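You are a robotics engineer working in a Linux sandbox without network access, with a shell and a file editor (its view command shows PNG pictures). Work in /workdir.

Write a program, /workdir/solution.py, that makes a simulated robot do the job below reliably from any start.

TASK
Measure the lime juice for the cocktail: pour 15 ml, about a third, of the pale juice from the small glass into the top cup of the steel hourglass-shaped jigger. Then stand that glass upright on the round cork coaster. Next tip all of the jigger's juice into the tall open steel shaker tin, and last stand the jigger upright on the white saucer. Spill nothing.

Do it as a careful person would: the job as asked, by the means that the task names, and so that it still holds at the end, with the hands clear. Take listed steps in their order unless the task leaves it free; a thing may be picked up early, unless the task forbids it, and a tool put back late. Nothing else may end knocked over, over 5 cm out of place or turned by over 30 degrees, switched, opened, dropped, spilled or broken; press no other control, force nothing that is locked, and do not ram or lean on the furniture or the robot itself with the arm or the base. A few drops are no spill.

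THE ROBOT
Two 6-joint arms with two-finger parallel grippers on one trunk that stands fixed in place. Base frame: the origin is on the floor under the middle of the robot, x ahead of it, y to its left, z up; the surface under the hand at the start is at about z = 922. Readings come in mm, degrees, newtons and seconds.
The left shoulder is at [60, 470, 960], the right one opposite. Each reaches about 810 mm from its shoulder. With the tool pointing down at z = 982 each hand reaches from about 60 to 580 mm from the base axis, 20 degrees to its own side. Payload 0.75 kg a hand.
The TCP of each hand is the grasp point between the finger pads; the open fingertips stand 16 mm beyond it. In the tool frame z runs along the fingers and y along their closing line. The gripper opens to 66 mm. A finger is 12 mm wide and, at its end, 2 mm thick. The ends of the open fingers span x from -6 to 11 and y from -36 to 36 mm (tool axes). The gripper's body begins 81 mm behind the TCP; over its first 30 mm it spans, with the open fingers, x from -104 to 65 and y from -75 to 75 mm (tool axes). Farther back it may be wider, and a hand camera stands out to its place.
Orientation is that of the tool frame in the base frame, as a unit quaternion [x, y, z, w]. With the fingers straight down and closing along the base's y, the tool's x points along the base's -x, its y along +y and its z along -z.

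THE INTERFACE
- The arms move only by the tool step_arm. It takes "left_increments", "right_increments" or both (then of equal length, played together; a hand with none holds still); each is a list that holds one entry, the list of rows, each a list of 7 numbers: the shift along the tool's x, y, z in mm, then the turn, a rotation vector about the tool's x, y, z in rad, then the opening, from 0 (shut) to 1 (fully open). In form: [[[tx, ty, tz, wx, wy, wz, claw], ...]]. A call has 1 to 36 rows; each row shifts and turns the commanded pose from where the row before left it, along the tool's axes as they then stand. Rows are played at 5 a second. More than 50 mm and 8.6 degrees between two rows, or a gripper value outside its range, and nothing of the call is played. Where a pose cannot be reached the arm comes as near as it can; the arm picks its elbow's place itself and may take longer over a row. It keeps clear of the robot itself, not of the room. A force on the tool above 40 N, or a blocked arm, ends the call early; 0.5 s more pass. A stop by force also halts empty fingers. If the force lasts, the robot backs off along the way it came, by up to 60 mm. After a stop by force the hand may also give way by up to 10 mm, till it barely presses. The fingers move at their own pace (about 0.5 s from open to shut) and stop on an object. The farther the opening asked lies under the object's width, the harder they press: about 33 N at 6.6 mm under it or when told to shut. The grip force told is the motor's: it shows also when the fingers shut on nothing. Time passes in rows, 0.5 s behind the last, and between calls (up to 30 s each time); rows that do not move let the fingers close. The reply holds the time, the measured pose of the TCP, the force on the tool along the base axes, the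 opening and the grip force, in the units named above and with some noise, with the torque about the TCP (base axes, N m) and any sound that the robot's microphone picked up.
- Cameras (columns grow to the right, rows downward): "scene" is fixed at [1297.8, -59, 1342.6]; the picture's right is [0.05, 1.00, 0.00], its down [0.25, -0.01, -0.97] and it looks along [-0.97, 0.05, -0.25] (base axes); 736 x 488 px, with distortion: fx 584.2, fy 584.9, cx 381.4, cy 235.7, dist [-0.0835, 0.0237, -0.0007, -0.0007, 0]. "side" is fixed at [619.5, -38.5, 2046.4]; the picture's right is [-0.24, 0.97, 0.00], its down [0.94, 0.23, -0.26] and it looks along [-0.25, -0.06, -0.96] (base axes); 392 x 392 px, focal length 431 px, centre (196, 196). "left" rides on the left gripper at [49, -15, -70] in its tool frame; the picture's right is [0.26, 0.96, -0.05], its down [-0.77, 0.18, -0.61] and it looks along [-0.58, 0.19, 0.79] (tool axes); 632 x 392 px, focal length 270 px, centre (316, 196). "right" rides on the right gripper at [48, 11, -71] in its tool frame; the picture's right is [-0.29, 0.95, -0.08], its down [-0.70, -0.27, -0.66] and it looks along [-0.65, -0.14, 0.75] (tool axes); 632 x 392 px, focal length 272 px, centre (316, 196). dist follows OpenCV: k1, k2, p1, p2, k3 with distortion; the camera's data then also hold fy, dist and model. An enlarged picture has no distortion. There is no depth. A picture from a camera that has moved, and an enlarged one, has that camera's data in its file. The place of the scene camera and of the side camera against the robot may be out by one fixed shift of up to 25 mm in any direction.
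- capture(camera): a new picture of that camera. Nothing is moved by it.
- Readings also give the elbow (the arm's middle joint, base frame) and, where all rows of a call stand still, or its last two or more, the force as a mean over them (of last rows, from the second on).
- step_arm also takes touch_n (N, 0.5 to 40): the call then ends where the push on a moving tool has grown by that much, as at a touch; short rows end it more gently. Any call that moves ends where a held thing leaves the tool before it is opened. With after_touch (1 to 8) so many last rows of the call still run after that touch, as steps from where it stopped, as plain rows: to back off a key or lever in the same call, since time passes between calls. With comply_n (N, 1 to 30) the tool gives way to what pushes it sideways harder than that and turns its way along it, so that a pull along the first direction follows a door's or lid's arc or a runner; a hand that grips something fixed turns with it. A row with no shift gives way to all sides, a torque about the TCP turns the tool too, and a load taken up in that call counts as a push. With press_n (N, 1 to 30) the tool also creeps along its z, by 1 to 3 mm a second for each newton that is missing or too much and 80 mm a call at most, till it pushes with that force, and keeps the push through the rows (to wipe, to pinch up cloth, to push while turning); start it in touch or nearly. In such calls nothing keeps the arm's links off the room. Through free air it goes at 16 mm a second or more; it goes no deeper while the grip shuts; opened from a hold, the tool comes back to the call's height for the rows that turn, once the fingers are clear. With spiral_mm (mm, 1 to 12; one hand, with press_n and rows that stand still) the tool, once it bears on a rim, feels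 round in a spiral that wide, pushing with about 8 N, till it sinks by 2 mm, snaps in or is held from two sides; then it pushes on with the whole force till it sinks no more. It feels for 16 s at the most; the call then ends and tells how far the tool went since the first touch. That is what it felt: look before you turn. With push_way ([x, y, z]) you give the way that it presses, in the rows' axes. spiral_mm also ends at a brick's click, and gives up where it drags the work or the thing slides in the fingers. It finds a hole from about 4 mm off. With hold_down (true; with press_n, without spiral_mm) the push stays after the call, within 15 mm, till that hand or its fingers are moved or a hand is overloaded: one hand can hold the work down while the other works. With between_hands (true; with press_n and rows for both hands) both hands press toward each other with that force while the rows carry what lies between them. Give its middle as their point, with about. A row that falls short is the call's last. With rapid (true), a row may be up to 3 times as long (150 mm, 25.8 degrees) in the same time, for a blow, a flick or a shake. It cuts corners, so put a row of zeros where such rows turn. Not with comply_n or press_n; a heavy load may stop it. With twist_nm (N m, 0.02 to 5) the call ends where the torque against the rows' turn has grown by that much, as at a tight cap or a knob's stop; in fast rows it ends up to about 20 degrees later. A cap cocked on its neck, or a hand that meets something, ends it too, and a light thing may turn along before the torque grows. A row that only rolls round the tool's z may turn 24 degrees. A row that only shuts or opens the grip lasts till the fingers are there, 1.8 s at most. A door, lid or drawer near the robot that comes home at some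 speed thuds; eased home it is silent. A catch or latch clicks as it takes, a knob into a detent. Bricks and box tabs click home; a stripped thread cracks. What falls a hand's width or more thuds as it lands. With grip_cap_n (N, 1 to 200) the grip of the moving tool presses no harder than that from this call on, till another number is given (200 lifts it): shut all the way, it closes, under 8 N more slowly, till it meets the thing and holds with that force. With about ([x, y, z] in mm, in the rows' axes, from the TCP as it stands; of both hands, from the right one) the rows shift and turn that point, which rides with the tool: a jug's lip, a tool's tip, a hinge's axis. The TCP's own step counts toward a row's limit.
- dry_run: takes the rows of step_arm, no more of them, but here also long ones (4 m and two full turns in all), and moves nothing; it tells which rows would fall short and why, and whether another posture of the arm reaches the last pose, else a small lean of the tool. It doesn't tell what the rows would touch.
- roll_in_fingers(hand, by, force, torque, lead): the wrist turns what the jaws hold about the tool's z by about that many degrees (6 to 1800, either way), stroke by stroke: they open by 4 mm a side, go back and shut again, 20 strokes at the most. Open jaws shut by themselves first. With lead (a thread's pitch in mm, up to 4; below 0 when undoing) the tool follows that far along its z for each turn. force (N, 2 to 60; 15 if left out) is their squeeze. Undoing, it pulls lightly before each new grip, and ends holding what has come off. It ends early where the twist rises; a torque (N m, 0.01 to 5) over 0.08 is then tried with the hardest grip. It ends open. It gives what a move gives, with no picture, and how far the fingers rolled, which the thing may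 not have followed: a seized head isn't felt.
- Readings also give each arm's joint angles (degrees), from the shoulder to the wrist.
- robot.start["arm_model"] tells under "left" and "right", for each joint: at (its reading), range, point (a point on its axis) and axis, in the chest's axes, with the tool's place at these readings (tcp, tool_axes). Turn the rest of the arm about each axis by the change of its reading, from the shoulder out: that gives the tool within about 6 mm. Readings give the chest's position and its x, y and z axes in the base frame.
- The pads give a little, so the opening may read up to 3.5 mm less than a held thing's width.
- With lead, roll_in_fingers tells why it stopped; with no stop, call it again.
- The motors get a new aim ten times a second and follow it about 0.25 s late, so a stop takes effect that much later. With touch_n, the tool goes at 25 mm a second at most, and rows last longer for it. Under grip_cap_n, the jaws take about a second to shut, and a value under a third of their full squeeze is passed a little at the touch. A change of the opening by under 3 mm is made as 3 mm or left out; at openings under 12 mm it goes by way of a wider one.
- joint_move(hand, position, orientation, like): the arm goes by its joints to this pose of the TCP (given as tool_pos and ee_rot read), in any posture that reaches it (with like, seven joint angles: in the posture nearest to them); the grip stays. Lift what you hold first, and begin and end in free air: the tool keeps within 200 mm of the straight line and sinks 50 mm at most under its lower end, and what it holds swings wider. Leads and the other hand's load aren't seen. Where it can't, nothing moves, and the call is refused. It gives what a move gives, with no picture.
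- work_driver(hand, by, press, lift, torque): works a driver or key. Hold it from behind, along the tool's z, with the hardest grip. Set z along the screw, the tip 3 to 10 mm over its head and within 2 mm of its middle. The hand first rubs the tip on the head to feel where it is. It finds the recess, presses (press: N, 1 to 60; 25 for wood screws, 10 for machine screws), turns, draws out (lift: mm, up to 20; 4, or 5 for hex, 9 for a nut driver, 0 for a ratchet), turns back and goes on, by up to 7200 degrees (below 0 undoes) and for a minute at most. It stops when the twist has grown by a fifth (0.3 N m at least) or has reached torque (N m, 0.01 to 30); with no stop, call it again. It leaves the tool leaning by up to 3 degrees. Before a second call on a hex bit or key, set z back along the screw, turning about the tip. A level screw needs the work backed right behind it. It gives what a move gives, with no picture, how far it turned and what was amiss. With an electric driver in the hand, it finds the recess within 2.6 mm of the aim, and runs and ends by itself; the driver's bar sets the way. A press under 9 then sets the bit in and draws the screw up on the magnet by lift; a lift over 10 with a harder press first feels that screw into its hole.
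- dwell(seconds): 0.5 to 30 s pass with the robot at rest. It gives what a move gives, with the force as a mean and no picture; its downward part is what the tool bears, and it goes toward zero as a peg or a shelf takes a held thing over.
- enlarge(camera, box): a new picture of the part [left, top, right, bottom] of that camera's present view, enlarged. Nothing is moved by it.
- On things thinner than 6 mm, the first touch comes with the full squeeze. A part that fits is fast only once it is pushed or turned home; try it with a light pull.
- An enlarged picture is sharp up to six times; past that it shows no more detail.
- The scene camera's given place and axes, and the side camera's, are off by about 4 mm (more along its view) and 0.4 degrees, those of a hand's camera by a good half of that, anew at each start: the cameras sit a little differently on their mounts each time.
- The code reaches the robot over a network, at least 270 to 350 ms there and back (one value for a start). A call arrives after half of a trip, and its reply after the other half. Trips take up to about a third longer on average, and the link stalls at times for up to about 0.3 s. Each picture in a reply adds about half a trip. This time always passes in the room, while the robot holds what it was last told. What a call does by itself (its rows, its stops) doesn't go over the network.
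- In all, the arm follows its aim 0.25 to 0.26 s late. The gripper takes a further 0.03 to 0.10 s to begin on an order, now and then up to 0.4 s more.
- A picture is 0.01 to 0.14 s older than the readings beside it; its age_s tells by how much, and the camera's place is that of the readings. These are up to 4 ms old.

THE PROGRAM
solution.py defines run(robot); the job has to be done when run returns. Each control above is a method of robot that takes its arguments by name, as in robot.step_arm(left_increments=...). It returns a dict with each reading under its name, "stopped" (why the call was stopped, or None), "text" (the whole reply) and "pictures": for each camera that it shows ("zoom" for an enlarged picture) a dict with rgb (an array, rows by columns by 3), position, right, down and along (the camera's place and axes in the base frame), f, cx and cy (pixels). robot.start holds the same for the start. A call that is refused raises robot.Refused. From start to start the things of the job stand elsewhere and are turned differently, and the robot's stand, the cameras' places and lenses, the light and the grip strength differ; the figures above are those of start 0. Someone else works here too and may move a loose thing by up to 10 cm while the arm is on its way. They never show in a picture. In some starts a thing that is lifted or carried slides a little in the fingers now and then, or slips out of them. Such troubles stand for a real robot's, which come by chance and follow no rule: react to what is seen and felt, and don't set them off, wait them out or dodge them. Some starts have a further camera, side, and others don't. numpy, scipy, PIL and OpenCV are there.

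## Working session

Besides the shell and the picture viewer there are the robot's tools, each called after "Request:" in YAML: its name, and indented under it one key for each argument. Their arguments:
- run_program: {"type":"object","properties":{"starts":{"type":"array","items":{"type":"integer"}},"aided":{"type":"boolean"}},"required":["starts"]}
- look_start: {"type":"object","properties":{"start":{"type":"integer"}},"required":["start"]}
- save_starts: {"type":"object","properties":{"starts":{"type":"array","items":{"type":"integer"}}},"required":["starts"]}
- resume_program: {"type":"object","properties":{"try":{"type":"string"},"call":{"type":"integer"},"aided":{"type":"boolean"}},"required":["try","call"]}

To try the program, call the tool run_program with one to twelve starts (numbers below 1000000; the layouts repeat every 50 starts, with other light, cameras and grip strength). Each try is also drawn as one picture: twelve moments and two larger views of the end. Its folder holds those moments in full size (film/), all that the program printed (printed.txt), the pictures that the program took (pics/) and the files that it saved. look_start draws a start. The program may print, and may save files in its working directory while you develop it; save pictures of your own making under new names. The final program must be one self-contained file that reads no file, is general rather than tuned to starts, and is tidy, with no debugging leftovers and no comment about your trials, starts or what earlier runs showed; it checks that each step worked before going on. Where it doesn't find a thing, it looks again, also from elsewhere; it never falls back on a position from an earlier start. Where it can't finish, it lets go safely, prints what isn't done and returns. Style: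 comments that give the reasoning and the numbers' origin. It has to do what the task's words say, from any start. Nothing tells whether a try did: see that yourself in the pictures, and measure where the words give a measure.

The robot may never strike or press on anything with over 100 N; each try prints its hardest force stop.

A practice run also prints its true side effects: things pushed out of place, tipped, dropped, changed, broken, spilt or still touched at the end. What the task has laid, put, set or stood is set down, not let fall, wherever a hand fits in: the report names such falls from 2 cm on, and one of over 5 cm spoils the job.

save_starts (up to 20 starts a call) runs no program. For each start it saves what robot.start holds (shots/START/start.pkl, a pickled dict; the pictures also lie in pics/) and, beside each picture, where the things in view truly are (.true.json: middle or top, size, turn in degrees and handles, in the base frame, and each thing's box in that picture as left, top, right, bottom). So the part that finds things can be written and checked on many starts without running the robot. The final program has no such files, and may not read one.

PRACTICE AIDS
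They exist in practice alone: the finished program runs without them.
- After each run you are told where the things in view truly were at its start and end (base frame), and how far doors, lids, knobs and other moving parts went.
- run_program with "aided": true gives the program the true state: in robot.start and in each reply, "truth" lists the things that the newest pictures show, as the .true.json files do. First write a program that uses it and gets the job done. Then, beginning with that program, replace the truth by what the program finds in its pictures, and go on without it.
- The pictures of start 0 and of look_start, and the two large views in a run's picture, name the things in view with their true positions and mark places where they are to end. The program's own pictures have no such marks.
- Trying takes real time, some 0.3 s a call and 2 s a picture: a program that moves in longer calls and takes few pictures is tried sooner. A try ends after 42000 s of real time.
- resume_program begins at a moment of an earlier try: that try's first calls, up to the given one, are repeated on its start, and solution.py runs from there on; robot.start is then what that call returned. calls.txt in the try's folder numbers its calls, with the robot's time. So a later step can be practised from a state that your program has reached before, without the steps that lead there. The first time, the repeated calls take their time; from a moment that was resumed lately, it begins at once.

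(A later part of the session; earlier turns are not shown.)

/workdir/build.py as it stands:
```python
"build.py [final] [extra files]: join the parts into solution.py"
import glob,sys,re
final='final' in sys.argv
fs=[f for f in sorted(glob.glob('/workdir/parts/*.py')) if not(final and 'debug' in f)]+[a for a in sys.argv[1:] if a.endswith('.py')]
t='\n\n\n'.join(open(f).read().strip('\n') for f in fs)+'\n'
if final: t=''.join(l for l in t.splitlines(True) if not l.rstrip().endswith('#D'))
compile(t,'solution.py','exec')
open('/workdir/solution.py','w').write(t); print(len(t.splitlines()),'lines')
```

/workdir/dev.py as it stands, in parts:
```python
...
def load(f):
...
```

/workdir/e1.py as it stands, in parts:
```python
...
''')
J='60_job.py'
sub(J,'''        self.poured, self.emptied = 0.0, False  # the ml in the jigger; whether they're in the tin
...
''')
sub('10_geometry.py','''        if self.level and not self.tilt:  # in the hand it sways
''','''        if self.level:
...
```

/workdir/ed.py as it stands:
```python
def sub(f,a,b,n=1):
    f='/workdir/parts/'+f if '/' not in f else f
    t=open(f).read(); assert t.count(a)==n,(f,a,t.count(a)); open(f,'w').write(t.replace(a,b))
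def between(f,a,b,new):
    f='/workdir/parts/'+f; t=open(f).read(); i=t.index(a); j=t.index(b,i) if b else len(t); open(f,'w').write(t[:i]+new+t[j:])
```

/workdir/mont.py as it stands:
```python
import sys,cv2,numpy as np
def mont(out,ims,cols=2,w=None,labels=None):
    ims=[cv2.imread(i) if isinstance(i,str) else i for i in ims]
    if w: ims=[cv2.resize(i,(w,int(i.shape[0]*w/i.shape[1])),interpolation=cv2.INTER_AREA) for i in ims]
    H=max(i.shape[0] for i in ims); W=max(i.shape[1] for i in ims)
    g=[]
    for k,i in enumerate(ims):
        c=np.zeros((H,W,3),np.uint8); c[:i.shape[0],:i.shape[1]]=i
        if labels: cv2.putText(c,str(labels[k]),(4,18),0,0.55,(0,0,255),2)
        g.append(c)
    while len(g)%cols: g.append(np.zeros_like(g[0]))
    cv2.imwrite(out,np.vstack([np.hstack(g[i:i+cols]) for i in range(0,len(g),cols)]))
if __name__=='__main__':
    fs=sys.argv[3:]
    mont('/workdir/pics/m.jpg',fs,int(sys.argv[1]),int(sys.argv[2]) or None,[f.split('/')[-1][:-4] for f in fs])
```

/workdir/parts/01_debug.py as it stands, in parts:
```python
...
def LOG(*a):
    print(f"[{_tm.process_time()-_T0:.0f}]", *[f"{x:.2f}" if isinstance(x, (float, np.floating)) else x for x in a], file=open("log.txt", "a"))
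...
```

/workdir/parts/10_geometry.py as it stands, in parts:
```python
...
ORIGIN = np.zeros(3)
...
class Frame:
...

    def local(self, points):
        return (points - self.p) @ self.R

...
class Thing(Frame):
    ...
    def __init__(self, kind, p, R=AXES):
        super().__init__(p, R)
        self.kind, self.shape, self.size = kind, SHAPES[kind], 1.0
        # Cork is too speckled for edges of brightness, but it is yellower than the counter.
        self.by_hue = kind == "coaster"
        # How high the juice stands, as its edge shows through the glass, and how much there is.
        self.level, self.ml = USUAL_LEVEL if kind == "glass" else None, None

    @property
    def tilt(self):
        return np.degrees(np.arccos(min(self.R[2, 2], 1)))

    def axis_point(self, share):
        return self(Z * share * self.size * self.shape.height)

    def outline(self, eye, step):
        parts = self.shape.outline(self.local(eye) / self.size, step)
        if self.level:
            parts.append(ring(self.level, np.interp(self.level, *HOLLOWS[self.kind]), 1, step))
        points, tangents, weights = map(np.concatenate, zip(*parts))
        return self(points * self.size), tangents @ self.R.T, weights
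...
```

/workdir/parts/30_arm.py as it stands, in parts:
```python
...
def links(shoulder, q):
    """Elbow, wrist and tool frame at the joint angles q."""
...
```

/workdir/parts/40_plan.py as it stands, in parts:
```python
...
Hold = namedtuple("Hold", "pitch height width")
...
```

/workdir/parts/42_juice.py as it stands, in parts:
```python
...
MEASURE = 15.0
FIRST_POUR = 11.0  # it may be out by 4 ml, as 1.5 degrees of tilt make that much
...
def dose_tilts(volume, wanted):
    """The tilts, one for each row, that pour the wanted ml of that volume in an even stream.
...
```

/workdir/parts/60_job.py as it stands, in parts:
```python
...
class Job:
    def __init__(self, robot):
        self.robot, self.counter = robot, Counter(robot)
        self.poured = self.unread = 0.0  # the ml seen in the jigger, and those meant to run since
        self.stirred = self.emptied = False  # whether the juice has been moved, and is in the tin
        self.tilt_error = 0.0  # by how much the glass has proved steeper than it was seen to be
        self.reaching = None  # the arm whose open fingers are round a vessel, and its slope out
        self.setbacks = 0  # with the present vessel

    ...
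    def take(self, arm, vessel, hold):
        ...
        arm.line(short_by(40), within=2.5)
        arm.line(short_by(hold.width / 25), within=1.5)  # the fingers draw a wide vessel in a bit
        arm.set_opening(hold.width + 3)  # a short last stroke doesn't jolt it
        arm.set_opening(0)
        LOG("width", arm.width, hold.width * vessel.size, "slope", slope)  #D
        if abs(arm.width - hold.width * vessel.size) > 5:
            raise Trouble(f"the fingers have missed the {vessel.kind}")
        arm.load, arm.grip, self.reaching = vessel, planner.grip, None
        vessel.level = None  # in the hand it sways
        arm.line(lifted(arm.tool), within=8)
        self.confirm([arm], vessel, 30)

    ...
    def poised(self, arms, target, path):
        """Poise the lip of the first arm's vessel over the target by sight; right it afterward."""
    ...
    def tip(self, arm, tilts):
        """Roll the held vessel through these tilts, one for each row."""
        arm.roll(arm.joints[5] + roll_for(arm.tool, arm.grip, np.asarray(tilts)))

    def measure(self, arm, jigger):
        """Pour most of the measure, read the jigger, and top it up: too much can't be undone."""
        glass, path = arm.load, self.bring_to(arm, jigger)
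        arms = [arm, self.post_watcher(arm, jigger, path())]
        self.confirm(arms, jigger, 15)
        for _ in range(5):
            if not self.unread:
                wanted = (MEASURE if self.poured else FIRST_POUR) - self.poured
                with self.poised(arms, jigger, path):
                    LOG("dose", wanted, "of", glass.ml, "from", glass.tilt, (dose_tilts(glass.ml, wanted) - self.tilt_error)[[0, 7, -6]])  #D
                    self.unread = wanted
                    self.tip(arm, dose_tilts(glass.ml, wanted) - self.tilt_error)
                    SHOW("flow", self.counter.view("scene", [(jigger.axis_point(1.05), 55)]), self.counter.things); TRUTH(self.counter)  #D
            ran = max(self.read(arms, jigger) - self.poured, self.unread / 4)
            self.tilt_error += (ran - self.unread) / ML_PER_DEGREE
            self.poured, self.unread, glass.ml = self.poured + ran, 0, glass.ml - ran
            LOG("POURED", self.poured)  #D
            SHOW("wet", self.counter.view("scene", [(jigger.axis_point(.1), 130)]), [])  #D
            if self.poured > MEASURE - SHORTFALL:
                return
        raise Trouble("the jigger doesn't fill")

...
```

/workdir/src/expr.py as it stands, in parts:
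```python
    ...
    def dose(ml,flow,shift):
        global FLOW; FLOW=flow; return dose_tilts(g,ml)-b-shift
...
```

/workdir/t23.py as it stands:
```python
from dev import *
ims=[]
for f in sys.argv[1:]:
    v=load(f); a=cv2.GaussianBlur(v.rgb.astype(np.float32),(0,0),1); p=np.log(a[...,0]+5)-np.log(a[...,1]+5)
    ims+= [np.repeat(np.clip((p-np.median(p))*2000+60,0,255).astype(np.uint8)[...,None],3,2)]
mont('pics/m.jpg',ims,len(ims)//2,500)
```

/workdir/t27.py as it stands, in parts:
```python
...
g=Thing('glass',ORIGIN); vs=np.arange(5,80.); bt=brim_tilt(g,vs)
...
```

View /workdir/pics/m.jpg

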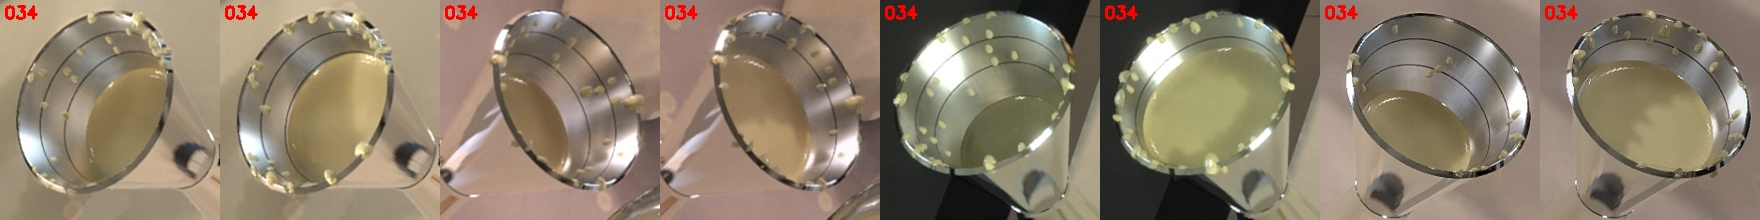

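```bash
cd /workdir && cat > t31.py <<'EOF'
"t31.py RUNS: tilt at the second pour by the first pour's calibration"
from dev import *
for r in sys.argv[1:]:
  for d in sorted(glob.glob(f'runs/{r}*')):
    try: A,B=[pickle.load(open(f'{d}/ck_{t}.pkl','rb')) for t in ('glass','glass2')]
    except FileNotFoundError: continue
    s=[k for k in A['arms'] if A['arms'][k]['load']][0]; a,b=A['arms'][s],B['arms'][s]
    def tilt(q,e,g): return np.degrees(np.arccos((links(ORIGIN,q+e[:6])[2].R@g[1])[2,2]))
    qa,qb=a['sightings'][-1][0],b['sightings'][-1][0]
    print(d,s,'first %.2f'%tilt(qa,a['errors'],a['grip']),'second %.2f'%tilt(qb,b['errors'],b['grip']),'by old errors %.2f'%tilt(qb,a['errors'],b['grip']),'by old both %.2f'%tilt(qb,a['errors'],a['grip']),(b['errors']-a['errors']).round(1),(qb-qa).round(1))
EOF
python3 t31.py 02 03; grep -E "^t1(4[0-9]|7[0-9]|8[0-9]) l" runs/034_start56/moves.txt | cut -c1-140; cat t27.py; sed -n 1,5p runs/034_start56/calls.txt | cut -c1-300
```

```text
runs/033_start57 right first 51.79 second 56.84 by old errors 56.84 by old both 57.42 [-0.2 -0.1  0.  -0.  -0.1  0.1 -0.7  2.9 -1.8] [-2.4 -0.8  1.6  7.1 -1.3 -2.3]
runs/034_start54 right first 51.58 second 55.76 by old errors 55.68 by old both 55.68 [-0.1 -0.1  0.1  0.  -0.  -0.1 -0.1  1.   0.6] [ 0.6  3.  -4.3 -2.8  3.8 -3.2]
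runs/034_start55 right first 51.52 second 55.80 by old errors 55.79 by old both 55.79 [-0.   0.1 -0.1  0.   0.  -0.  -0.9 -0.6 -0.2] [-1.5 -0.5  1.8  5.2 -1.1 -1.9]
runs/034_start56 left first 51.82 second 54.26 by old errors 54.33 by old both 55.55 [-0.1 -0.1  0.1  0.  -0.1 -0.1  0.7  0.3 -1.7] [-1.7  0.2  0.1  5.8  0.3 -3.7]
runs/034_start57 right first 51.79 second 55.28 by old errors 55.26 by old both 55.26 [-0.1 -0.1  0.1  0.1 -0.1 -0.  -0.6  0.1  0.4] [-1.2 -0.1  1.1  4.3 -0.8 -1.4]
t140 l n5 tcp [ 327.6  -19.8 1072.6] q [-67.  16.  75.  18.  53.  48.] lag [ 0.2  3.  -0.4 -0.   0.6 -0. ] F [10.6, -22.0, 5.3] w 58.1 32.5 
t149 l n18 tcp [ 327.1  -18.9 1071.1] q [-67.  16.  75.  18.  53.  60.] lag [ 0.2  1.4 -0.1  0.1  0.4  0.6] F [-3.6, 8.8, -6.4] w 58.1 32.6 
t174 l n6 tcp [ 327.3  -21.2 1072.3] q [-69.  16.  75.  24.  53.  44.] lag [ 0.3  0.5 -0.3 -0.1  0.3  0.4] F [0.8, -2.4, 5.5] w 57.8 33.3  
t175 l n4 tcp [ 326.1  -20.2 1072.4] q [-69.  16.  75.  24.  54.  44.] lag [ 0.1  3.  -0.  -0.   0.1  0.1] F [6.2, -16.3, -1.1] w 57.8 32.5 
t177 l n4 tcp [ 326.7  -19.4 1072.3] q [-69.  16.  75.  23.  54.  44.] lag [0.  3.1 0.3 0.1 0.3 0.1] F [1.8, -6.2, -6.6] w 57.8 32.6  
t178 l n4 tcp [ 327.3  -20.4 1074.5] q [-69.  16.  75.  23.  54.  45.] lag [ 0.4  3.1  0.  -0.7  0.4  0.6] F [0.1, 0.3, -10.0] w 57.8 32.2  
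t187 l n15 tcp [ 327.2  -20.  1075.3] q [-69.  16.  75.  24.  53.  58.] lag [ 0.2  1.5  0.3 -0.   0.2  0.4] F [-1.8, 2.7, -3.5] w 57.8 32.8 
from dev import *
import collections
c=collections.Counter()
for f in glob.glob('shots/*/pics/000_scene.true.json'):
    for t in json.load(open(f))['things']:
        if t['name'] in('lime juice glass','jigger'): c[t['name'],str(t.get('size')),round(t['foot_top_z'][1]-t['foot_top_z'][0])]+=1
print(c)
g=Thing('glass',ORIGIN); vs=np.arange(5,80.); bt=brim_tilt(g,vs)
def prof(a,b,n,tail=(1.5,3,5,7)):
    s=np.linspace(a,b,n); return np.r_[a-np.array((9,7.5,6,4.5,3.3,2.2,1.1)),s,b-np.array(tail)]
D=[('54',30.2,prof(65.1,70.1,8)-1,15.4+.4),('56',29.4,prof(66,71,8),19.2+.4),('57',30.8,prof(64.5,69.4,8)-1.5,13.1+.4),
('031',32.4,prof(63,68.9,11),15.1+.4),('030',32.4,prof(61.1,67,25),13.9+.9),('032',32.4,59+np.array([-6,-3,1,5,8.5,11,12,10,6,1,-3]),16.1+1),('028',32.4,prof(63.3,69.5,9),15.1+.8),
('51',30.5,prof(64,69.3,21)+1.5,19.5+1),('68',31.2,prof(63.6,68.6,21),17.6+1),('53',32.4,prof(62.4,67.2,21),14.3+1.5)]
def sim(level,t,k,sh,p=2):
    g.level=level; V=V0=volume_in(g); tt=np.interp(np.arange(0,len(t)+3,.1),np.arange(len(t)),t)
    for a in tt: V-=.02*k*(max(V-np.interp(-(a+sh),-bt,vs),0)/10)**p
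    return V0-V
for p in (1.5,2,2.5):
    r=least_squares(lambda x:[sim(l,t,*x,p)-v for _,l,t,v in D],[3.2,1],loss='soft_l1'); print(p,r.x.round(2),dict(zip([d[0] for d in D],r.fun.round(1).tolist())))
print([round(sim(l,t,3.2,.8)-v,1) for _,l,t,v in D])
r=least_squares(lambda x:[sim(31,t,*x,2)-v for _,l,t,v in D],[3.2,1],loss='soft_l1'); print('const level',r.x,r.fun)
1 2.4 s step_arm
2 4.8 s step_arm
3 10.5 s step_arm
4 10.8 s enlarge
5 13.6 s step_arm
```

```bash
cd /workdir && tail -22 runs/034_start57/moves.txt | cut -c1-140; tail -22 runs/034_start57/log.txt | cut -c1-150; python3 t23.py $(for d in runs/034*; do ls $d/*wet.pkl | tail -1; done)
```

```text
t321 r n29 tcp [ 506.2 -124.4 1157.8] q [ 44.   9.  79. -29.  39.  37.] lag [ 0.2  2.4  0.3 -0.3  0.5  0.7] F [-1.1, -1.9, -9.5] w 16.0 32.9
t324 r n10 tcp [ 494.6  -90.7 1158.4] q [ 50.   9.  89. -72.  27.  76.] lag [-0.   0.4 -0.5  1.1  0.3 -1. ] F [0.2, -1.0, 2.9] w 16.0 33.1  
t329 r n19 tcp [ 619.6  -38.3 1042.4] q [ 49.  48.  44. -67.  45.  75.] lag [ 0.3  0.9 -0.2  0.7  0.8 -0.7] F [-21.7, -24.0, -3.0] w 16.0 33
t335 r n8 tcp [ 641.   -38.5 1022.1] q [ 48.  52.  43. -79.  42.  85.] lag [ 0.3  1.1 -0.6  0.9  0.6 -1.1] F [-20.2, -21.0, -0.5] w 16.0 32.
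t336 r n4 tcp [ 638.5  -34.5 1020.5] q [ 48.  52.  44. -80.  42.  86.] lag [ 0.   3.6 -1.   0.4  0.4 -0.4] F [22.4, 24.0, -3.5] w 16.0 32.7 
t338 r n4 tcp [ 641.1  -39.9 1017.2] q [ 48.  52.  44. -79.  41.  84.] lag [ 0.2  3.5 -0.5  0.1 -0.3 -0.1] F [22.2, 25.6, -3.4] w 16.0 32.7 
t340 r n4 tcp [ 639.6  -37.8 1022.4] q [ 48.  52.  43. -79.  42.  85.] lag [-0.1  3.5 -0.6  1.   0.1 -1.2] F [9.2, 9.5, -6.1] w 16.0 33.1  
t341 r n4 tcp [ 639.1  -36.5 1023. ] q [ 48.  52.  43. -79.  42.  85.] lag [-0.   3.6 -1.4  0.9  0.7 -1.2] F [21.8, 24.8, -2.4] w 16.0 33.2 
t343 r n4 tcp [ 638.8  -35.9 1020.4] q [ 48.  52.  44. -80.  42.  85.] lag [ 0.   3.6 -1.4  0.7  0.5 -0.9] F [23.0, 26.1, -2.4] w 16.0 32.9 
t345 r n4 tcp [ 638.3  -36.4 1017.1] q [ 48.  52.  44. -79.  42.  84.] lag [ 0.   3.7 -1.2  0.8 -0.1 -0.8] F [23.6, 26.0, -4.0] w 16.0 32.8 
t349 r n5 tcp [ 638.7  -37.4 1015.4] q [ 48.  52.  44. -80.  42.  86.] lag [-0.1  0.9 -0.7  0.9  0.2 -1.3] F [-7.0, -7.6, 2.1] w 16.0 32.9  
t351 r n4 tcp [ 638.6  -36.5 1014.3] q [ 48.  52.  44. -80.  42.  87.] lag [-0.   1.1 -0.7  0.5  0.7 -0.8] F [-6.7, -10.2, 2.4] w 16.0 33.3 
t352 r n2 tcp [ 638.1  -34.6 1013. ] q [ 48.  53.  44. -81.  42.  87.] lag [ 0.   1.2 -1.2  1.4  0.7 -1.8] F [-7.3, -8.4, 2.7] w 16.0 33.1  
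t353 r n2 tcp [ 638.   -34.7 1012.4] q [ 48.  53.  45. -82.  42.  88.] lag [ 0.1  1.  -1.2  0.9  0.7 -1.1] F [4.8, 6.7, 5.1] w 16.0 33.0  
t354 r n2 tcp [ 638.5  -34.1 1007.4] q [ 48.  53.  45. -82.  41.  89.] lag [ 0.   1.2 -1.6  1.3  0.7 -1.8] F [-2.6, -3.2, 4.4] w 16.0 33.1  
t356 r n2 tcp [ 638.4  -32.9 1007.5] q [ 48.  53.  45. -83.  41.  90.] lag [ 0.1  1.  -1.6  0.5  0.5 -1.5] F [5.1, 5.6, 5.2] w 16.0 32.4  
t357 r n2 tcp [ 638.4  -32.9 1007.5] q [ 48.  53.  45. -84.  41.  90.] lag [ 0.1  0.8 -1.8  0.6  0.6 -1.6] F [6.8, 8.2, 7.2] w 16.0 33.1  
t358 r n2 tcp [ 638.5  -32.9 1007.5] q [ 48.  53.  45. -84.  41.  91.] lag [ 0.1  0.6 -1.9  0.6  0.6 -1.8] F [5.9, 7.1, 9.2] w 16.0 32.9  
t359 r n3 tcp [ 638.5  -32.9 1007.5] q [ 48.  53.  45. -85.  41.  91.] lag [ 0.2  2.3 -0.2  0.3  0.4 -0.3] F [-12.3, -12.2, -3.9] w 16.0 33.
t361 r n4 tcp [ 638.6  -33.  1009. ] q [ 48.  53.  45. -85.  41.  91.] lag [ 0.2  2.1 -0.1  0.1  0.3 -0.5] F [-3.2, -2.1, -2.3] w 65.9 0.2  
t365 r n15 tcp [ 557.1  -37.8 1033.6] q [ 54.  37.  70. -94.  46. 105.] lag [-0.1  3.5 -1.5  0.8  0.2 -1.1] F [16.2, 20.9, -2.4] w 65.9 0.0 
t376 r n35 tcp [ 247.1 -467.5 1257.5] q [  1. -32.  82.  -4. 108.   1.] lag [ 0.7  0.2  0.7 -0.3 -0.9  0.8] F [7.2, 2.5, 13.3] w 65.9 0.1  
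[102] put 2.04 4.00 0.00
[102] route right 80 2.90
[103]   load 3 [ 0.9  1.  -1.4] 2.68 SLID
[103]   load 3 [-0.2  1.  -1.8] 3.32 SLID
[104]   errors [-1.2  0.6 -0.2  3.3  0.8 -1.1 -7.2  2.7  6.7] last misfit [ 0.3  0.2 -0.   0.  -0.1 -0.1]
[104] look right saucer tool [ 1.7 -0.3 -7.3] [ 0.  -0.1 -0.1] shares [ 0.6  0.5 -1. ]
[104]   grip [-1.2 -0.6 72.9] [ -0.  -14.2] tilt 6.41 [0.4 0.3 0.3]
[104]    v089_look
[104]   load 3 [-0.1  0.1 -0.2] 0.00 
[105]   errors [-1.2  0.7 -0.4  3.4  0.8 -1.1 -7.7  2.2  6.8] last misfit [ 0.3  0.2 -0.   0.  -0.  -0. ]
[105] look right saucer tool [-0.1 -0.5 -0.3] [ 0. -0. -0.] shares [ 0.6  0.5 -1. ]
[105]   grip [-1.  -0.7 72.7] [ -0.  -14.2] tilt 0.86 [0.4 0.3 0.3]
[105]    v092_look
[105] lower [-1.3 -2.  -6.9 -6.8 -6.8 -6.8]
[105] lowered [1.9 5.2 0.9] 1.92
[105]    
[106]   errors [ -1.3   0.6  -0.1   3.2   0.6  -0.9 -11.5   3.1   7.4] last misfit [ 1.6  0.2 -0.1 -0.1 -0.5  0. ]
[106] look right jigger tool [-3.9  0.4  0.3] [0.  0.  0.1] shares [0.6 0.4 0.5]
[106]    v095_look
[106] route right 80 0.00
[107]    v098_look
[107]    v100_look
```

View /workdir/pics/m.jpg

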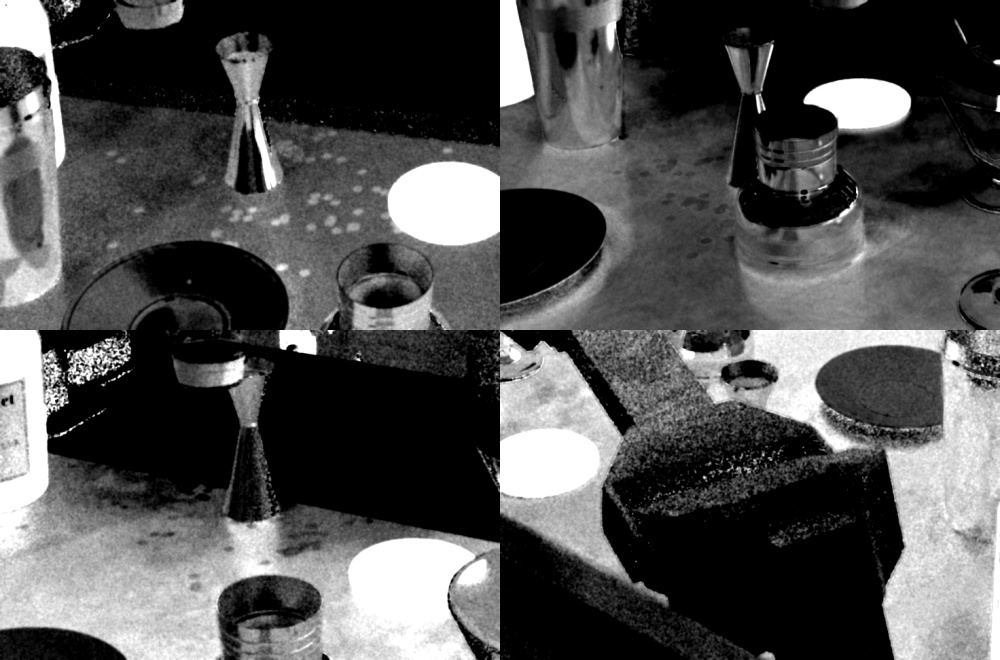

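```bash
cd /workdir && cat > e2.py <<'EOF'
from ed import *
J='60_job.py'
sub('10_geometry.py','''    @property
    def tilt(self):
        return np.degrees(np.arccos(min(self.R[2, 2], 1)))

''','')
sub('10_geometry.py','''    def local(self, points):''','''    @property
    def tilt(self):
        return np.degrees(np.arccos(min(self.R[2, 2], 1)))

    def local(self, points):''')
sub(J,'''        self.tilt_error = 0.0  # by how much the glass has proved steeper than it was seen to be
''','''        # By how much the glass has proved steeper than it was seen to be, and how it was held then.
        self.tilt_error, self.last_grip = 0.0, None
''')
sub(J,'''        vessel.level = None  # in the hand it sways
''','''        self.tilt_error, self.last_grip = 0.0, None
        vessel.level = None  # in the hand it sways
''')
between(J,'''                wanted = (MEASURE if''','''            ran = max(''','''                with self.poised(arms, jigger, path):
                    self.dose(arm, (MEASURE if self.poured else FIRST_POUR) - self.poured)
''')
sub(J,'''    def measure(self''','''    def dose(self, arm, wanted):
        """Let that many ml run from the poised glass."""
        glass = arm.load
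        if self.last_grip:  # a swing that shows only now may have been there, and made up for
            self.tilt_error += np.clip((arm.tool @ self.last_grip).tilt - glass.tilt, 0, 3)
        self.unread, self.last_grip = wanted, arm.grip
        LOG("dose", wanted, "of", glass.ml, "from", glass.tilt, "err", self.tilt_error)  #D
        self.tip(arm, dose_tilts(glass.ml, wanted) - self.tilt_error)

    def measure(self''')
EOF
python3 e2.py && python3 build.py
cat > sm.sh <<'EOF'
for d in runs/$1*; do echo -n "== ${d#runs/} "; grep -E "${2:-leg|dose|POURED|TROUBLE|STOP|MOVED|lowered}" $d/log.txt | grep -v "bottle cap" | sed 's/  */ /g; s/^\[[0-9]*\] //; s/Hold(pitch=//; s/height=//; s/, width=[0-9]*)//; s/ take .*//; s/ of .* err/ e/' | cut -c1-150 | tr '\n' '|'; echo; done
EOF
```

```text
1820 lines
```

Request:
run_program:
  starts: [58,59,60,61,62,63,64,65]

```text
start 58: the program did not end by itself; ended at 119 s after 47 calls; force stops 0; side effects: lime glass is still touched; picture: runs/035_start58/film.png
truly, at the start (base frame, mm): 
truly, at the end (base frame, mm):

start 59: the program ran to its end; ended at 523 s after 199 calls; force stops 0; side effects: none; picture: runs/035_start59/film.png
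truly, at the start (base frame, mm): lime juice glass middle [348.0, -86.0, 957.0], turned -171.0 degrees; jigger middle [298.0, 67.0, 982.0], turned 112.0 degrees; coaster top [402.0, 108.0, 927.0], turned 12.0 degrees; shaker tin middle [500.0, -142.0, 1004.0], turned -56.0 degrees; salt saucer top [533.0, -4.0, 927.0], turned 84.0 degrees; egg middle [365.0, 454.0, 957.0], turned -43.0 degrees; garnish board middle [316.0, 468.0, 944.0], turned 93.0 degrees; terracotta dish middle [435.0, 417.0, 957.0], turned 91.0 degrees; orange liqueur bottle middle [382.0, -277.0, 1030.0], turned 148.0 degrees; martini glass middle [440.0, 300.0, 1004.0], turned 70.0 degrees; lime wheel middle [430.0, 579.0, 939.0], turned 116.0 degrees; cutting board middle [483.0, 485.0, 929.0], turned 92.0 degrees; bottle pourer middle [526.0, -329.0, 1294.0], turned -136.0 degrees; mezcal bottle middle [526.0, -329.0, 1096.0], turned -136.0 degrees; bottle cap middle [336.0, 285.0, 933.0], turned 125.0 degrees; lime wheel middle [488.0, 580.0, 939.0], turned 91.0 degrees
truly, at the end (base frame, mm): lime juice glass middle [407.0, 103.0, 963.0], turned 171.0 degrees; jigger middle [532.0, 0.0, 988.0], turned 62.0 degrees; coaster top [403.0, 107.0, 927.0], turned 12.0 degrees; shaker tin middle [500.0, -142.0, 1004.0], turned -56.0 degrees; salt saucer top [534.0, -4.0, 927.0], turned 84.0 degrees; bottle pourer middle [526.0, -329.0, 1294.0], turned -136.0 degrees; garnish board middle [316.0, 468.0, 944.0], turned 93.0 degrees; egg middle [365.0, 454.0, 957.0], turned -43.0 degrees; orange liqueur bottle middle [382.0, -277.0, 1030.0], turned 148.0 degrees; martini glass middle [440.0, 300.0, 1004.0], turned 70.0 degrees; terracotta dish middle [435.0, 417.0, 957.0], turned 91.0 degrees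; mezcal bottle middle [526.0, -329.0, 1096.0], turned -136.0 degrees; lime wheel middle [430.0, 579.0, 939.0], turned 116.0 degrees; bottle cap middle [336.0, 285.0, 933.0], turned 125.0 degrees; lime middle [366.0, 682.0, 944.0], turned 120.0 degrees; cutting board middle [483.0, 485.0, 929.0], turned 92.0 degrees
Done, with 14.8 ml.

start 60: the simulator could not run this start; take another

start 61: the program ran to its end; ended at 505 s after 204 calls; force stops 0; side effects: none; picture: runs/035_start61/film.png
truly, at the start (base frame, mm): lime juice glass middle [377.0, -47.0, 960.0], turned -60.0 degrees; jigger middle [461.0, 6.0, 985.0], turned -164.0 degrees; coaster top [425.0, 138.0, 929.0], turned -64.0 degrees; shaker tin middle [593.0, -175.0, 1007.0], turned -23.0 degrees; salt saucer top [640.0, 5.0, 930.0], turned 85.0 degrees; garnish board middle [423.0, 489.0, 947.0], turned 95.0 degrees; egg middle [474.0, 479.0, 960.0], turned -64.0 degrees; ice cube middle [465.0, -638.0, 1013.0], turned 105.0 degrees; martini glass middle [509.0, 327.0, 1007.0], turned 70.0 degrees; orange liqueur bottle middle [441.0, -258.0, 1033.0], turned 141.0 degrees; ice cube middle [509.0, -650.0, 1013.0], turned 58.0 degrees; ice cube middle [444.0, -713.0, 1013.0], turned -155.0 degrees; mezcal bottle middle [561.0, -343.0, 1099.0], turned -124.0 degrees; bottle pourer middle [561.0, -343.0, 1297.0], turned -124.0 degrees; ice cube middle [505.0, -649.0, 989.0], turned 24.0 degrees; terracotta dish middle [544.0, 444.0, 959.0], turned 93.0 degrees
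truly, at the end (base frame, mm): lime juice glass middle [424.0, 137.0, 965.0], turned -44.0 degrees; jigger middle [642.0, 6.0, 991.0], turned -162.0 degrees; coaster top [426.0, 138.0, 929.0], turned -64.0 degrees; shaker tin middle [593.0, -175.0, 1007.0], turned -23.0 degrees; salt saucer top [640.0, 5.0, 930.0], turned 85.0 degrees; bottle pourer middle [561.0, -343.0, 1297.0], turned -124.0 degrees; garnish board middle [423.0, 489.0, 947.0], turned 95.0 degrees; ice cube middle [433.0, -669.0, 1013.0], turned 155.0 degrees; ice cube middle [465.0, -638.0, 1013.0], turned 105.0 degrees; egg middle [474.0, 479.0, 960.0], turned -64.0 degrees; orange liqueur bottle middle [441.0, -258.0, 1033.0], turned 141.0 degrees; martini glass middle [509.0, 327.0, 1007.0], turned 70.0 degrees; ice cube middle [476.0, -681.0, 1013.0], turned 73.0 degrees; mezcal bottle middle [561.0, -343.0, 1099.0], turned -124.0 degrees; ice cube middle [444.0, -713.0, 1013.0], turned -155.0 degrees; ice cube middle [509.0, -650.0, 1013.0], turned 58.0 degrees
Done, with 16.7 ml.

start 62: the program did not end by itself; ended at 123 s after 49 calls; force stops 0; side effects: lime glass is still touched; picture: runs/035_start62/film.png
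truly, at the start (base frame, mm): lime juice glass middle [392.0, -92.0, 955.0], turned -6.0 degrees; jigger middle [379.0, -8.0, 980.0], turned -76.0 degrees; coaster top [464.0, 110.0, 925.0], turned 105.0 degrees; shaker tin middle [526.0, -231.0, 1002.0], turned -3.0 degrees; salt saucer top [571.0, -80.0, 925.0], turned -101.0 degrees; garnish board middle [354.0, 446.0, 942.0], turned 93.0 degrees; egg middle [404.0, 432.0, 955.0], turned -45.0 degrees; orange liqueur bottle middle [412.0, -322.0, 1028.0], turned 79.0 degrees; terracotta dish middle [474.0, 397.0, 955.0], turned 91.0 degrees; lime wheel middle [467.0, 559.0, 937.0], turned 116.0 degrees; martini glass middle [464.0, 280.0, 1002.0], turned 71.0 degrees; lime middle [383.0, 662.0, 942.0], turned 121.0 degrees; bottle pourer middle [557.0, -365.0, 1292.0], turned -179.0 degrees; mezcal bottle middle [557.0, -365.0, 1094.0], turned -179.0 degrees; cutting board middle [521.0, 465.0, 927.0], turned 92.0 degrees; lime wheel middle [525.0, 560.0, 937.0], turned 91.0 degrees
truly, at the end (base frame, mm): lime juice glass middle [390.0, -107.0, 990.0], turned -6.0 degrees; jigger middle [379.0, -8.0, 980.0], turned -76.0 degrees; coaster top [464.0, 110.0, 925.0], turned 105.0 degrees; shaker tin middle [526.0, -231.0, 1002.0], turned -3.0 degrees; salt saucer top [571.0, -80.0, 925.0], turned -101.0 degrees; saucer middle [571.0, -80.0, 929.0], turned -101.0 degrees; orange liqueur bottle middle [412.0, -322.0, 1028.0], turned 79.0 degrees; coaster middle [464.0, 110.0, 922.0], turned 105.0 degrees; shaker cap middle [582.0, 103.0, 1005.0], turned 113.0 degrees; shaker strainer top middle [583.0, 102.0, 956.0], turned 115.0 degrees; mezcal bottle middle [557.0, -365.0, 1094.0], turned -179.0 degrees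; bottle cap middle [377.0, 200.0, 931.0], turned 131.0 degrees; garnish board middle [354.0, 446.0, 942.0], turned 93.0 degrees; egg middle [404.0, 432.0, 955.0], turned -45.0 degrees; martini glass middle [464.0, 280.0, 1002.0], turned 71.0 degrees; terracotta dish middle [474.0, 397.0, 955.0], turned 91.0 degrees

start 63: the program ran to its end; ended at 838 s after 352 calls; force stops 0; side effects: none; picture: runs/035_start63/film.png
truly, at the start (base frame, mm): lime juice glass middle [348.0, -64.0, 955.0], turned -95.0 degrees; jigger middle [451.0, -27.0, 980.0], turned 145.0 degrees; coaster top [457.0, 101.0, 925.0], turned -21.0 degrees; shaker tin middle [506.0, -135.0, 1002.0], turned -169.0 degrees; salt saucer top [670.0, -98.0, 925.0], turned 89.0 degrees; orange liqueur bottle middle [349.0, -280.0, 1028.0], turned 120.0 degrees; garnish board middle [459.0, 491.0, 943.0], turned 89.0 degrees; bottle pourer middle [525.0, -375.0, 1292.0], turned 137.0 degrees; mezcal bottle middle [525.0, -375.0, 1094.0], turned 137.0 degrees; egg middle [509.0, 474.0, 955.0], turned -59.0 degrees; martini glass middle [510.0, 312.0, 1002.0], turned 64.0 degrees; bottle cap middle [405.0, 276.0, 931.0], turned 82.0 degrees; ice cube middle [354.0, -744.0, 1008.0], turned 125.0 degrees; ice cube middle [399.0, -750.0, 1008.0], turned 48.0 degrees; terracotta dish middle [576.0, 433.0, 955.0], turned 87.0 degrees; ice cube middle [395.0, -750.0, 984.0], turned 72.0 degrees
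truly, at the end (base frame, mm): lime juice glass middle [461.0, 100.0, 961.0], turned -75.0 degrees; jigger middle [406.0, -30.0, 980.0], turned -179.0 degrees; coaster top [457.0, 101.0, 925.0], turned -21.0 degrees; shaker tin middle [506.0, -135.0, 1002.0], turned -169.0 degrees; salt saucer top [670.0, -98.0, 925.0], turned 89.0 degrees; bottle pourer middle [525.0, -375.0, 1292.0], turned 137.0 degrees; orange liqueur bottle middle [349.0, -280.0, 1028.0], turned 120.0 degrees; mezcal bottle middle [525.0, -375.0, 1094.0], turned 137.0 degrees; garnish board middle [459.0, 491.0, 943.0], turned 89.0 degrees; ice cube middle [354.0, -744.0, 1008.0], turned 125.0 degrees; egg middle [509.0, 474.0, 955.0], turned -59.0 degrees; martini glass middle [510.0, 312.0, 1002.0], turned 64.0 degrees; ice cube middle [399.0, -750.0, 1008.0], turned 48.0 degrees; ice cube middle [326.0, -779.0, 1008.0], turned 172.0 degrees; bottle cap middle [405.0, 276.0, 931.0], turned 82.0 degrees; ice cube middle [395.0, -750.0, 984.0], turned 72.0 degrees
Trying again: the right hand has no room to set the jigger down.
Trying again: the jigger has not come to rest at the right height.
Trying again: the right hand has no room to set the jigger down.
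Trying again: the jigger has not come to rest at the right height.
Trying again: the right hand has no room to set the jigger down.
Trying again: the fingers have missed the jigger.
Trying again: the fingers have missed the jigger.
Giving up: the fingers have missed the jigger.
Not done: stand the jigger on the saucer.

start 64: the simulator could not run this start; take another

start 65: the program ran to its end; ended at 510 s after 188 calls; force stops 0; side effects: none; picture: runs/035_start65/film.png
truly, at the start (base frame, mm): lime juice glass middle [325.0, -141.0, 947.0], turned -10.0 degrees; jigger middle [359.0, -15.0, 972.0], turned -146.0 degrees; coaster top [350.0, 102.0, 917.0], turned 1.0 degrees; shaker tin middle [555.0, -163.0, 994.0], turned 18.0 degrees; salt saucer top [620.0, -37.0, 918.0], turned -104.0 degrees; garnish board middle [360.0, 457.0, 935.0], turned 89.0 degrees; egg middle [410.0, 440.0, 947.0], turned -58.0 degrees; orange liqueur bottle middle [403.0, -282.0, 1020.0], turned 76.0 degrees; terracotta dish middle [476.0, 400.0, 947.0], turned 87.0 degrees; bottle cap middle [334.0, 293.0, 923.0], turned 126.0 degrees; lime middle [352.0, 663.0, 935.0], turned 122.0 degrees; lime wheel middle [481.0, 562.0, 929.0], turned 112.0 degrees; bottle pourer middle [574.0, -358.0, 1284.0], turned -159.0 degrees; martini glass middle [440.0, 230.0, 994.0], turned 65.0 degrees; mezcal bottle middle [574.0, -358.0, 1086.0], turned -159.0 degrees; cutting board middle [528.0, 465.0, 919.0], turned 89.0 degrees
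truly, at the end (base frame, mm): lime juice glass middle [350.0, 98.0, 953.0], turned -14.0 degrees; jigger middle [615.0, -36.0, 979.0], turned -164.0 degrees; coaster top [350.0, 101.0, 917.0], turned 1.0 degrees; shaker tin middle [555.0, -163.0, 994.0], turned 18.0 degrees; salt saucer top [620.0, -37.0, 918.0], turned -104.0 degrees; bottle pourer middle [574.0, -358.0, 1284.0], turned -159.0 degrees; garnish board middle [360.0, 457.0, 935.0], turned 89.0 degrees; egg middle [410.0, 440.0, 947.0], turned -58.0 degrees; orange liqueur bottle middle [403.0, -282.0, 1020.0], turned 76.0 degrees; terracotta dish middle [476.0, 400.0, 947.0], turned 87.0 degrees; bottle cap middle [334.0, 293.0, 923.0], turned 126.0 degrees; lime middle [352.0, 663.0, 935.0], turned 122.0 degrees; martini glass middle [440.0, 230.0, 994.0], turned 65.0 degrees; lime wheel middle [481.0, 562.0, 929.0], turned 112.0 degrees; mezcal bottle middle [574.0, -358.0, 1086.0], turned -159.0 degrees; cutting board middle [528.0, 465.0, 919.0], turned 89.0 degrees
Done, with 15.8 ml.
```

```bash
cd /workdir; bash sm.sh 035
```

```text
== 035_start58 leg glass 1.88 (0, 1) left 50, 42|
== 035_start59 leg glass 2.91 (0, 1) left 60, 42|dose 11.00 e 0.00|POURED 10.66|dose 4.34 e -0.15|POURED 14.82|lowered [ 5.3 -6.3 -0.3] 1.94|leg jigger 1.74 (0, 1) right 28, 74|lowered [ 1.1 2.3 -0.3] 1.29|
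== 035_start60 leg glass 3.73 (0, 1) left 30, 42|TROUBLE the way over the jigger is no longer free|TROUBLE the left hand has no room over the jigger|
== 035_start61 leg glass 2.31 (0, 1) left 35, 42|dose 11.00 e 0.00|POURED 8.82|dose 6.18 e -0.95|POURED 16.67|lowered [-0.5 -1.7 0.5] 1.47|leg jigger 3.27 (0, 1) right 22, 74|lowered [2.6 2.7 0.2] 1.17|
== 035_start62 leg glass 5.78 (0, 1) right 42, 42|
== 035_start63 leg glass 2.37 (0, 1) left 35, 42|dose 11.00 e 0.00|POURED 10.82|dose 4.18 e -0.08|POURED 14.40|lowered [ 6.7 -1.5 0.1] 1.85|leg jigger 32.91 (0, 0) right 22, 74|lowered [ 5.2 4.5 -2. ] 1.77|leg jigger 47.37 (0, 1) right 28, 104|TROUBLE the right hand has no room to set the jigger down|lowered [ 1.3 -1.1 -7.3] 0.27|TROUBLE the jigger has not come to rest at the right height|TROUBLE the right hand has no room to set the jigger down|lowered [ 4.1 3.7 -12.1] 1.56|TROUBLE the jigger has not come to rest at the right height|TROUBLE the right hand has no room to set the jigger down|lowered [ 5.2 2.8 -0.8] 1.30|leg jigger 27.64 (0, 1) right 28, 104|TROUBLE the fingers have missed the jigger|track jigger 0.10 found 94.19 [-6. -3. 0.] MOVED|leg jigger 29.48 (0, 1) right 28, 104|TROUBLE the fingers have missed the jigger|track jigger 0.04 found 106.93 [-12. -6. 0.] MOVED|leg jigger 27.58 (0, 1) right 28, 104|TROUBLE the fingers have missed the jigger|
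== 035_start64 leg glass 3.49 (0, 1) right 50, 42|
== 035_start65 leg glass 2.18 (0, 1) left 35, 42|dose 11.00 e 0.00|POURED 10.58|dose 4.42 e -0.18|POURED 15.76|lowered [ 2.5 -4.1 0.3] 1.86|leg jigger 4.24 (0, 1) right 10, 74|lowered [0.7 1.5 2.7] 0.74|
```

```bash
cd /workdir && for s in 58 62 60 64; do echo == $s; tail -6 runs/035_start$s/log.txt | cut -c1-170; cat runs/035_start$s/printed.txt; tail -2 runs/035_start$s/calls.txt; ls -lt --time-style=full-iso runs/035_start$s | sed -n 2,3p | cut -c30-; ls -l --time-style=full-iso runs/035_start$s/log.txt | cut -c30-; done; free -m; cat /sys/fs/cgroup/memory.max /sys/fs/cgroup/memory.events /sys/fs/cgroup/memory.peak; df -h . | tail -1; du -sh runs
```

```text
== 58
[64]   errors [-0.1 -0.5  0.5 -0.1  3.5  2.4  9.9 -4.5  4.3] last misfit [-0.1 -0.2 -0.1  0.   0.3 -0.1]
[64] look left glass tool [2.1 6.  3.6] [ 0.2 -0.1 -0.1] shares [0.1 0.4 0.3]
[64]   grip [-1.7  0.5 43.5] [ -0. -50.] tilt 0.71 [0.1 0.4 0.3]
[64]    v017_look
[64] pour 1.03 [-140.   40.   21.   19.]
[64] route left 80 0.34
46 109.3 s enlarge
47 118.6 s step_arm
096 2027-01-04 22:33:54.742887671 +0000 film
573 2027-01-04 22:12:49.890841442 +0000 log.txt
 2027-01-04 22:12:49.890841442 +0000 runs/035_start58/log.txt
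== 62
[156]   errors [ 0.3  0.  -0.3 -0.6  2.   4.   7.1 -6.   4. ] last misfit [-0.   0.  -0.  -0.  -0.  -0.1]
[156] look right glass tool [ 0.8 -1.2  0.3] [-0.2 -0.2  0.2] shares [0.4 0.2 0.3]
[156]    v014_look
[157] glass level 30.80 peak 52.83
[157] width 57.50 58.03 slope 25.00
[158]   load 3 [ 2.  -0.2  0.3] 0.00 SLID
48 122.2 s enlarge
49 123.0 s enlarge
096 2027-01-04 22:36:06.914892502 +0000 film
966 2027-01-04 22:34:03.078887976 +0000 log.txt
 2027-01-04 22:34:03.078887976 +0000 runs/035_start62/log.txt
== 60
[159]   grip [-3.   1.8 83.4] [  0. -30.] tilt 0.96 [0.4 0.6 0.2]
[159]    v024_look
[160] route right 80 0.00
[160] pour 1000000002.07 [ 90. -40.  21.  26.]
[160] TROUBLE the left hand has no room over the jigger
[214]   load 3 [-0.   0.   0.1] 0.00 
Trying again: the way over the jigger is no longer free.
Trying again: the left hand has no room over the jigger.
447 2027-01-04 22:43:49.726909417 +0000 log.txt
096 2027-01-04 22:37:08.730894761 +0000 pics
 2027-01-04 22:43:49.726909417 +0000 runs/035_start60/log.txt
== 64
[155]   errors [ 0.3  0.3  0.4 -0.6  1.1 -1.3  7.2 -1.3 -2.4] last misfit [-0.  -0.1  0.  -0.   0.  -0. ]
[155] look right jigger tool [ 0.6  3.8 -1. ] [-0.2 -0.   0.2] shares [0.3 0.5 0.3 0.4]
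[155]   grip [-4.  -0.2 62.7] [  0. -50.] tilt 3.63 [0.5 0.6 0.4 0.6]
[155]   errors [ 1.2  0.6 -0.4 -2.2 -0.5 -1.4 -4.8  0.7  1.7] last misfit [-0.1  0.   0.1 -0.  -0.   0. ]
[155] look left jigger tool [ 2.4 -0.1  0.6] [-0.7 -0.3  0.5] shares [0.3 0.5 0.3 0.4]
[155]    v020_look
096 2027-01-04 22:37:09.171766877 +0000 pics
948 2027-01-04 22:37:00.442894458 +0000 moves.txt
 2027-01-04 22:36:35.371830312 +0000 runs/035_start64/log.txt
               total        used        free      shared  buff/cache   available
Mem:            3984         343        3331          13         537        3641
Swap:              0           0           0
/dev/vda        252G  4.0G   78G   5% /
2.5G	runstail: cannot open 'runs/035_start60/calls.txt' for reading: No such file or directory
tail: cannot open 'runs/035_start64/calls.txt' for reading: No such file or directory
cat: /sys/fs/cgroup/memory.max: No such file or directory
cat: /sys/fs/cgroup/memory.events: No such file or directory
cat: /sys/fs/cgroup/memory.peak: No such file or directory
```

```bash
cd /workdir && dmesg 2>/dev/null | grep -iE "killed process|oom" | tail -6 | cut -c1-200; for s in 60 64; do echo == $s; grep -vE "errors|v0|route|^\S* \S* \S* ?\[" runs/035_start$s/log.txt | tail -28| cut -c1-130; grep -E " load " runs/035_start$s/log.txt; grep -E "w 5|w [0-4]" runs/035_start$s/moves.txt | sed 's/lag.*w /w /' | cut -c1-150; done
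```

```text
== 60
[9] guess 922.00 0 ['sau', 'mar', 'gla', 'coa', 'tin', 'mar', 'sha'] [1954.8 1078.9 1324.9 1009.4  741.8]
[47] layout (np.int64(5), np.float64(8096.179746955283))
[48] glass level 31.00 peak 116.11
[50] look right jigger tool [-2.3 -6.1 -0.4] [-0.8  0.1 -2.6] shares [0.3 0.4 0.4]
[59] leg glass 3.73 (0, 1) left Hold(pitch=30, height=42, width=58) take 1.92 pour 1.60 put 0.21 [413.3 133.3 931.6]
[60] look left glass tool [ 5.2  1.3 -4.8] [0.5 0.9 0.7] shares [0.6 0.3 0.3]
[61] look left glass tool [ 1.1 -0.2  0.3] [-0.2 -0.2 -0.1] shares [0.6 0.3 0.4]
[62] glass level 31.80 peak 117.71
[143] width 57.30 58.08 slope 0.00
[144]   load 3 [15.5  0.3 15.2] 0.00 SLID
[144]   load 3 [ 4.8 -0.4  3.7] 0.00 SLID
[145] look left glass tool [ 0.4 -0.   0.7] [-0.   0.   0.1] shares [0.4 0.3 0.3]
[145]   grip [-6.2  0.1 69. ] [  0. -30.] tilt 0.49 [0.4 0.3 0.3]
[156]   load 4 [12.8 -1.4  1.5] 0.00 SLID
[157]   load 4 [-0.4 -0.5  0.7] 0.00 
[157] look left jigger tool [ 2.1 -0.8 -3.2] [0.2 0.  0. ] shares [0.3 0.4 0.3 0.4]
[157]   grip [-1.9  2.  80.8] [  0. -30.] tilt 0.56 [0.4 0.6 0.1 0.6]
[158] look right jigger tool [-1.   0.2  0.4] [ 0.1 -0.1 -0.2] shares [0.3 0.4 0.3 0.4]
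[158] TROUBLE the way over the jigger is no longer free
[158]   load 3 [1.7 0.1 2.2] 0.00 SLID
[159]   load 3 [0.  0.  0.1] 0.00 
[159] look left glass tool [-1.9  1.1  1.3] [-0.   0.1 -0. ] shares [0.4 0.6 0.2]
[159]   grip [-3.   1.8 83.4] [  0. -30.] tilt 0.96 [0.4 0.6 0.2]
[160] TROUBLE the left hand has no room over the jigger
[214]   load 3 [-0.   0.   0.1] 0.00 
[144]   load 3 [15.5  0.3 15.2] 0.00 SLID
[144]   load 3 [ 4.8 -0.4  3.7] 0.00 SLID
[156]   load 4 [12.8 -1.4  1.5] 0.00 SLID
[157]   load 4 [-0.4 -0.5  0.7] 0.00 
[158]   load 3 [1.7 0.1 2.2] 0.00 SLID
[159]   load 3 [0.  0.  0.1] 0.00 
[214]   load 3 [-0.   0.   0.1] 0.00 
t108 l n4 tcp [396.6 -82.3 971.3] q [-73.  48.  50.  62.  68. -87.] w 57.3 33.5  
t111 l n9 tcp [ 381.1  -81.1 1002.4] q [-74.  45.  49.  61.  72. -83.] w 56.2 32.9  
t125 l n29 tcp [ 327.2   12.  1116.5] q [-65.   0.  98.  33.  28. -37.] w 55.0 29.8  
t170 l n4 tcp [ 328.9   11.8 1111.3] q [-65.   0.  98.  33.  28. -37.] w 55.0 29.5  
t183 l n4 tcp [ 327.1   12.9 1112.6] q [-65.   0.  98.  33.  28. -37.] w 55.0 29.2  
== 64
[9] guess 922.00 0 ['tin', 'sau', 'sha', 'gla', 'mar', 'mar', 'mez'] [1710.3 1430.1 1299.7 1388.8  948.4]
[48] layout (np.int64(5), np.float64(8727.283404789836))
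[49] glass level 31.80 peak 89.92
[50] look right jigger tool [ 6.1 -6.2 -3.8] [-2.2  0.7  1.6] shares [-1.   0.5  0.4]
[60] leg glass 3.49 (0, 1) right Hold(pitch=50, height=42, width=58) take 0.31 pour 1.53 put 1.66 [370.6 116.2 914.8]
[61] look right glass tool [-0.5  1.8 -3.8] [ 0.4 -0.4  0.4] shares [0.5 0.4 0.5]
[62] look right glass tool [-0.8 -0.9  0.6] [ 0.1 -0.5 -0.1] shares [0.5 0.4 0.6]
[63] glass level 31.80 peak 65.98
[141] width 57.80 58.04 slope 0.00
[142]   load 3 [ 5.1  0.  13.9] 3.37 SLID
[142]   load 3 [-0.4  0.4  0.6] 0.00 
[143] look right glass tool [-0.5 -0.4 -0.2] [0.  0.3 0. ] shares [0.7 0.4 0.4]
[143]   grip [-6.6 -0.5 55.7] [ -0.  -46.6] tilt 3.75 [0.7 0.4 0.4]
[153]   load 4 [ 6.6 -0.3  3.3] -3.35 SLID
[154]   load 4 [-0.1  0.   0.3] 0.00 
[155] look right jigger tool [ 0.6  3.8 -1. ] [-0.2 -0.   0.2] shares [0.3 0.5 0.3 0.4]
[155]   grip [-4.  -0.2 62.7] [  0. -50.] tilt 3.63 [0.5 0.6 0.4 0.6]
[155] look left jigger tool [ 2.4 -0.1  0.6] [-0.7 -0.3  0.5] shares [0.3 0.5 0.3 0.4]
[142]   load 3 [ 5.1  0.  13.9] 3.37 SLID
[142]   load 3 [-0.4  0.4  0.6] 0.00 
[153]   load 4 [ 6.6 -0.3  3.3] -3.35 SLID
[154]   load 4 [-0.1  0.   0.3] 0.00 
t110 r n4 tcp [ 355.9 -128.1  950.6] q [ 57.   2. 118. -34.  26.  53.] w 57.8 32.9  
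t113 r n10 tcp [ 347.5 -133.8  988.3] q [ 57.  -3. 115. -28.  33.  46.] w 56.8 32.9  
t125 r n25 tcp [ 288.4   33.5 1098.5] q [ 79.  25.  57. -39.  77.  68.] w 56.4 31.2  
t175 r n28 tcp [ 318.8    2.4 1082.5] q [54. 14. 75. 24. 59. 48.] w 56.3 31.5  
```

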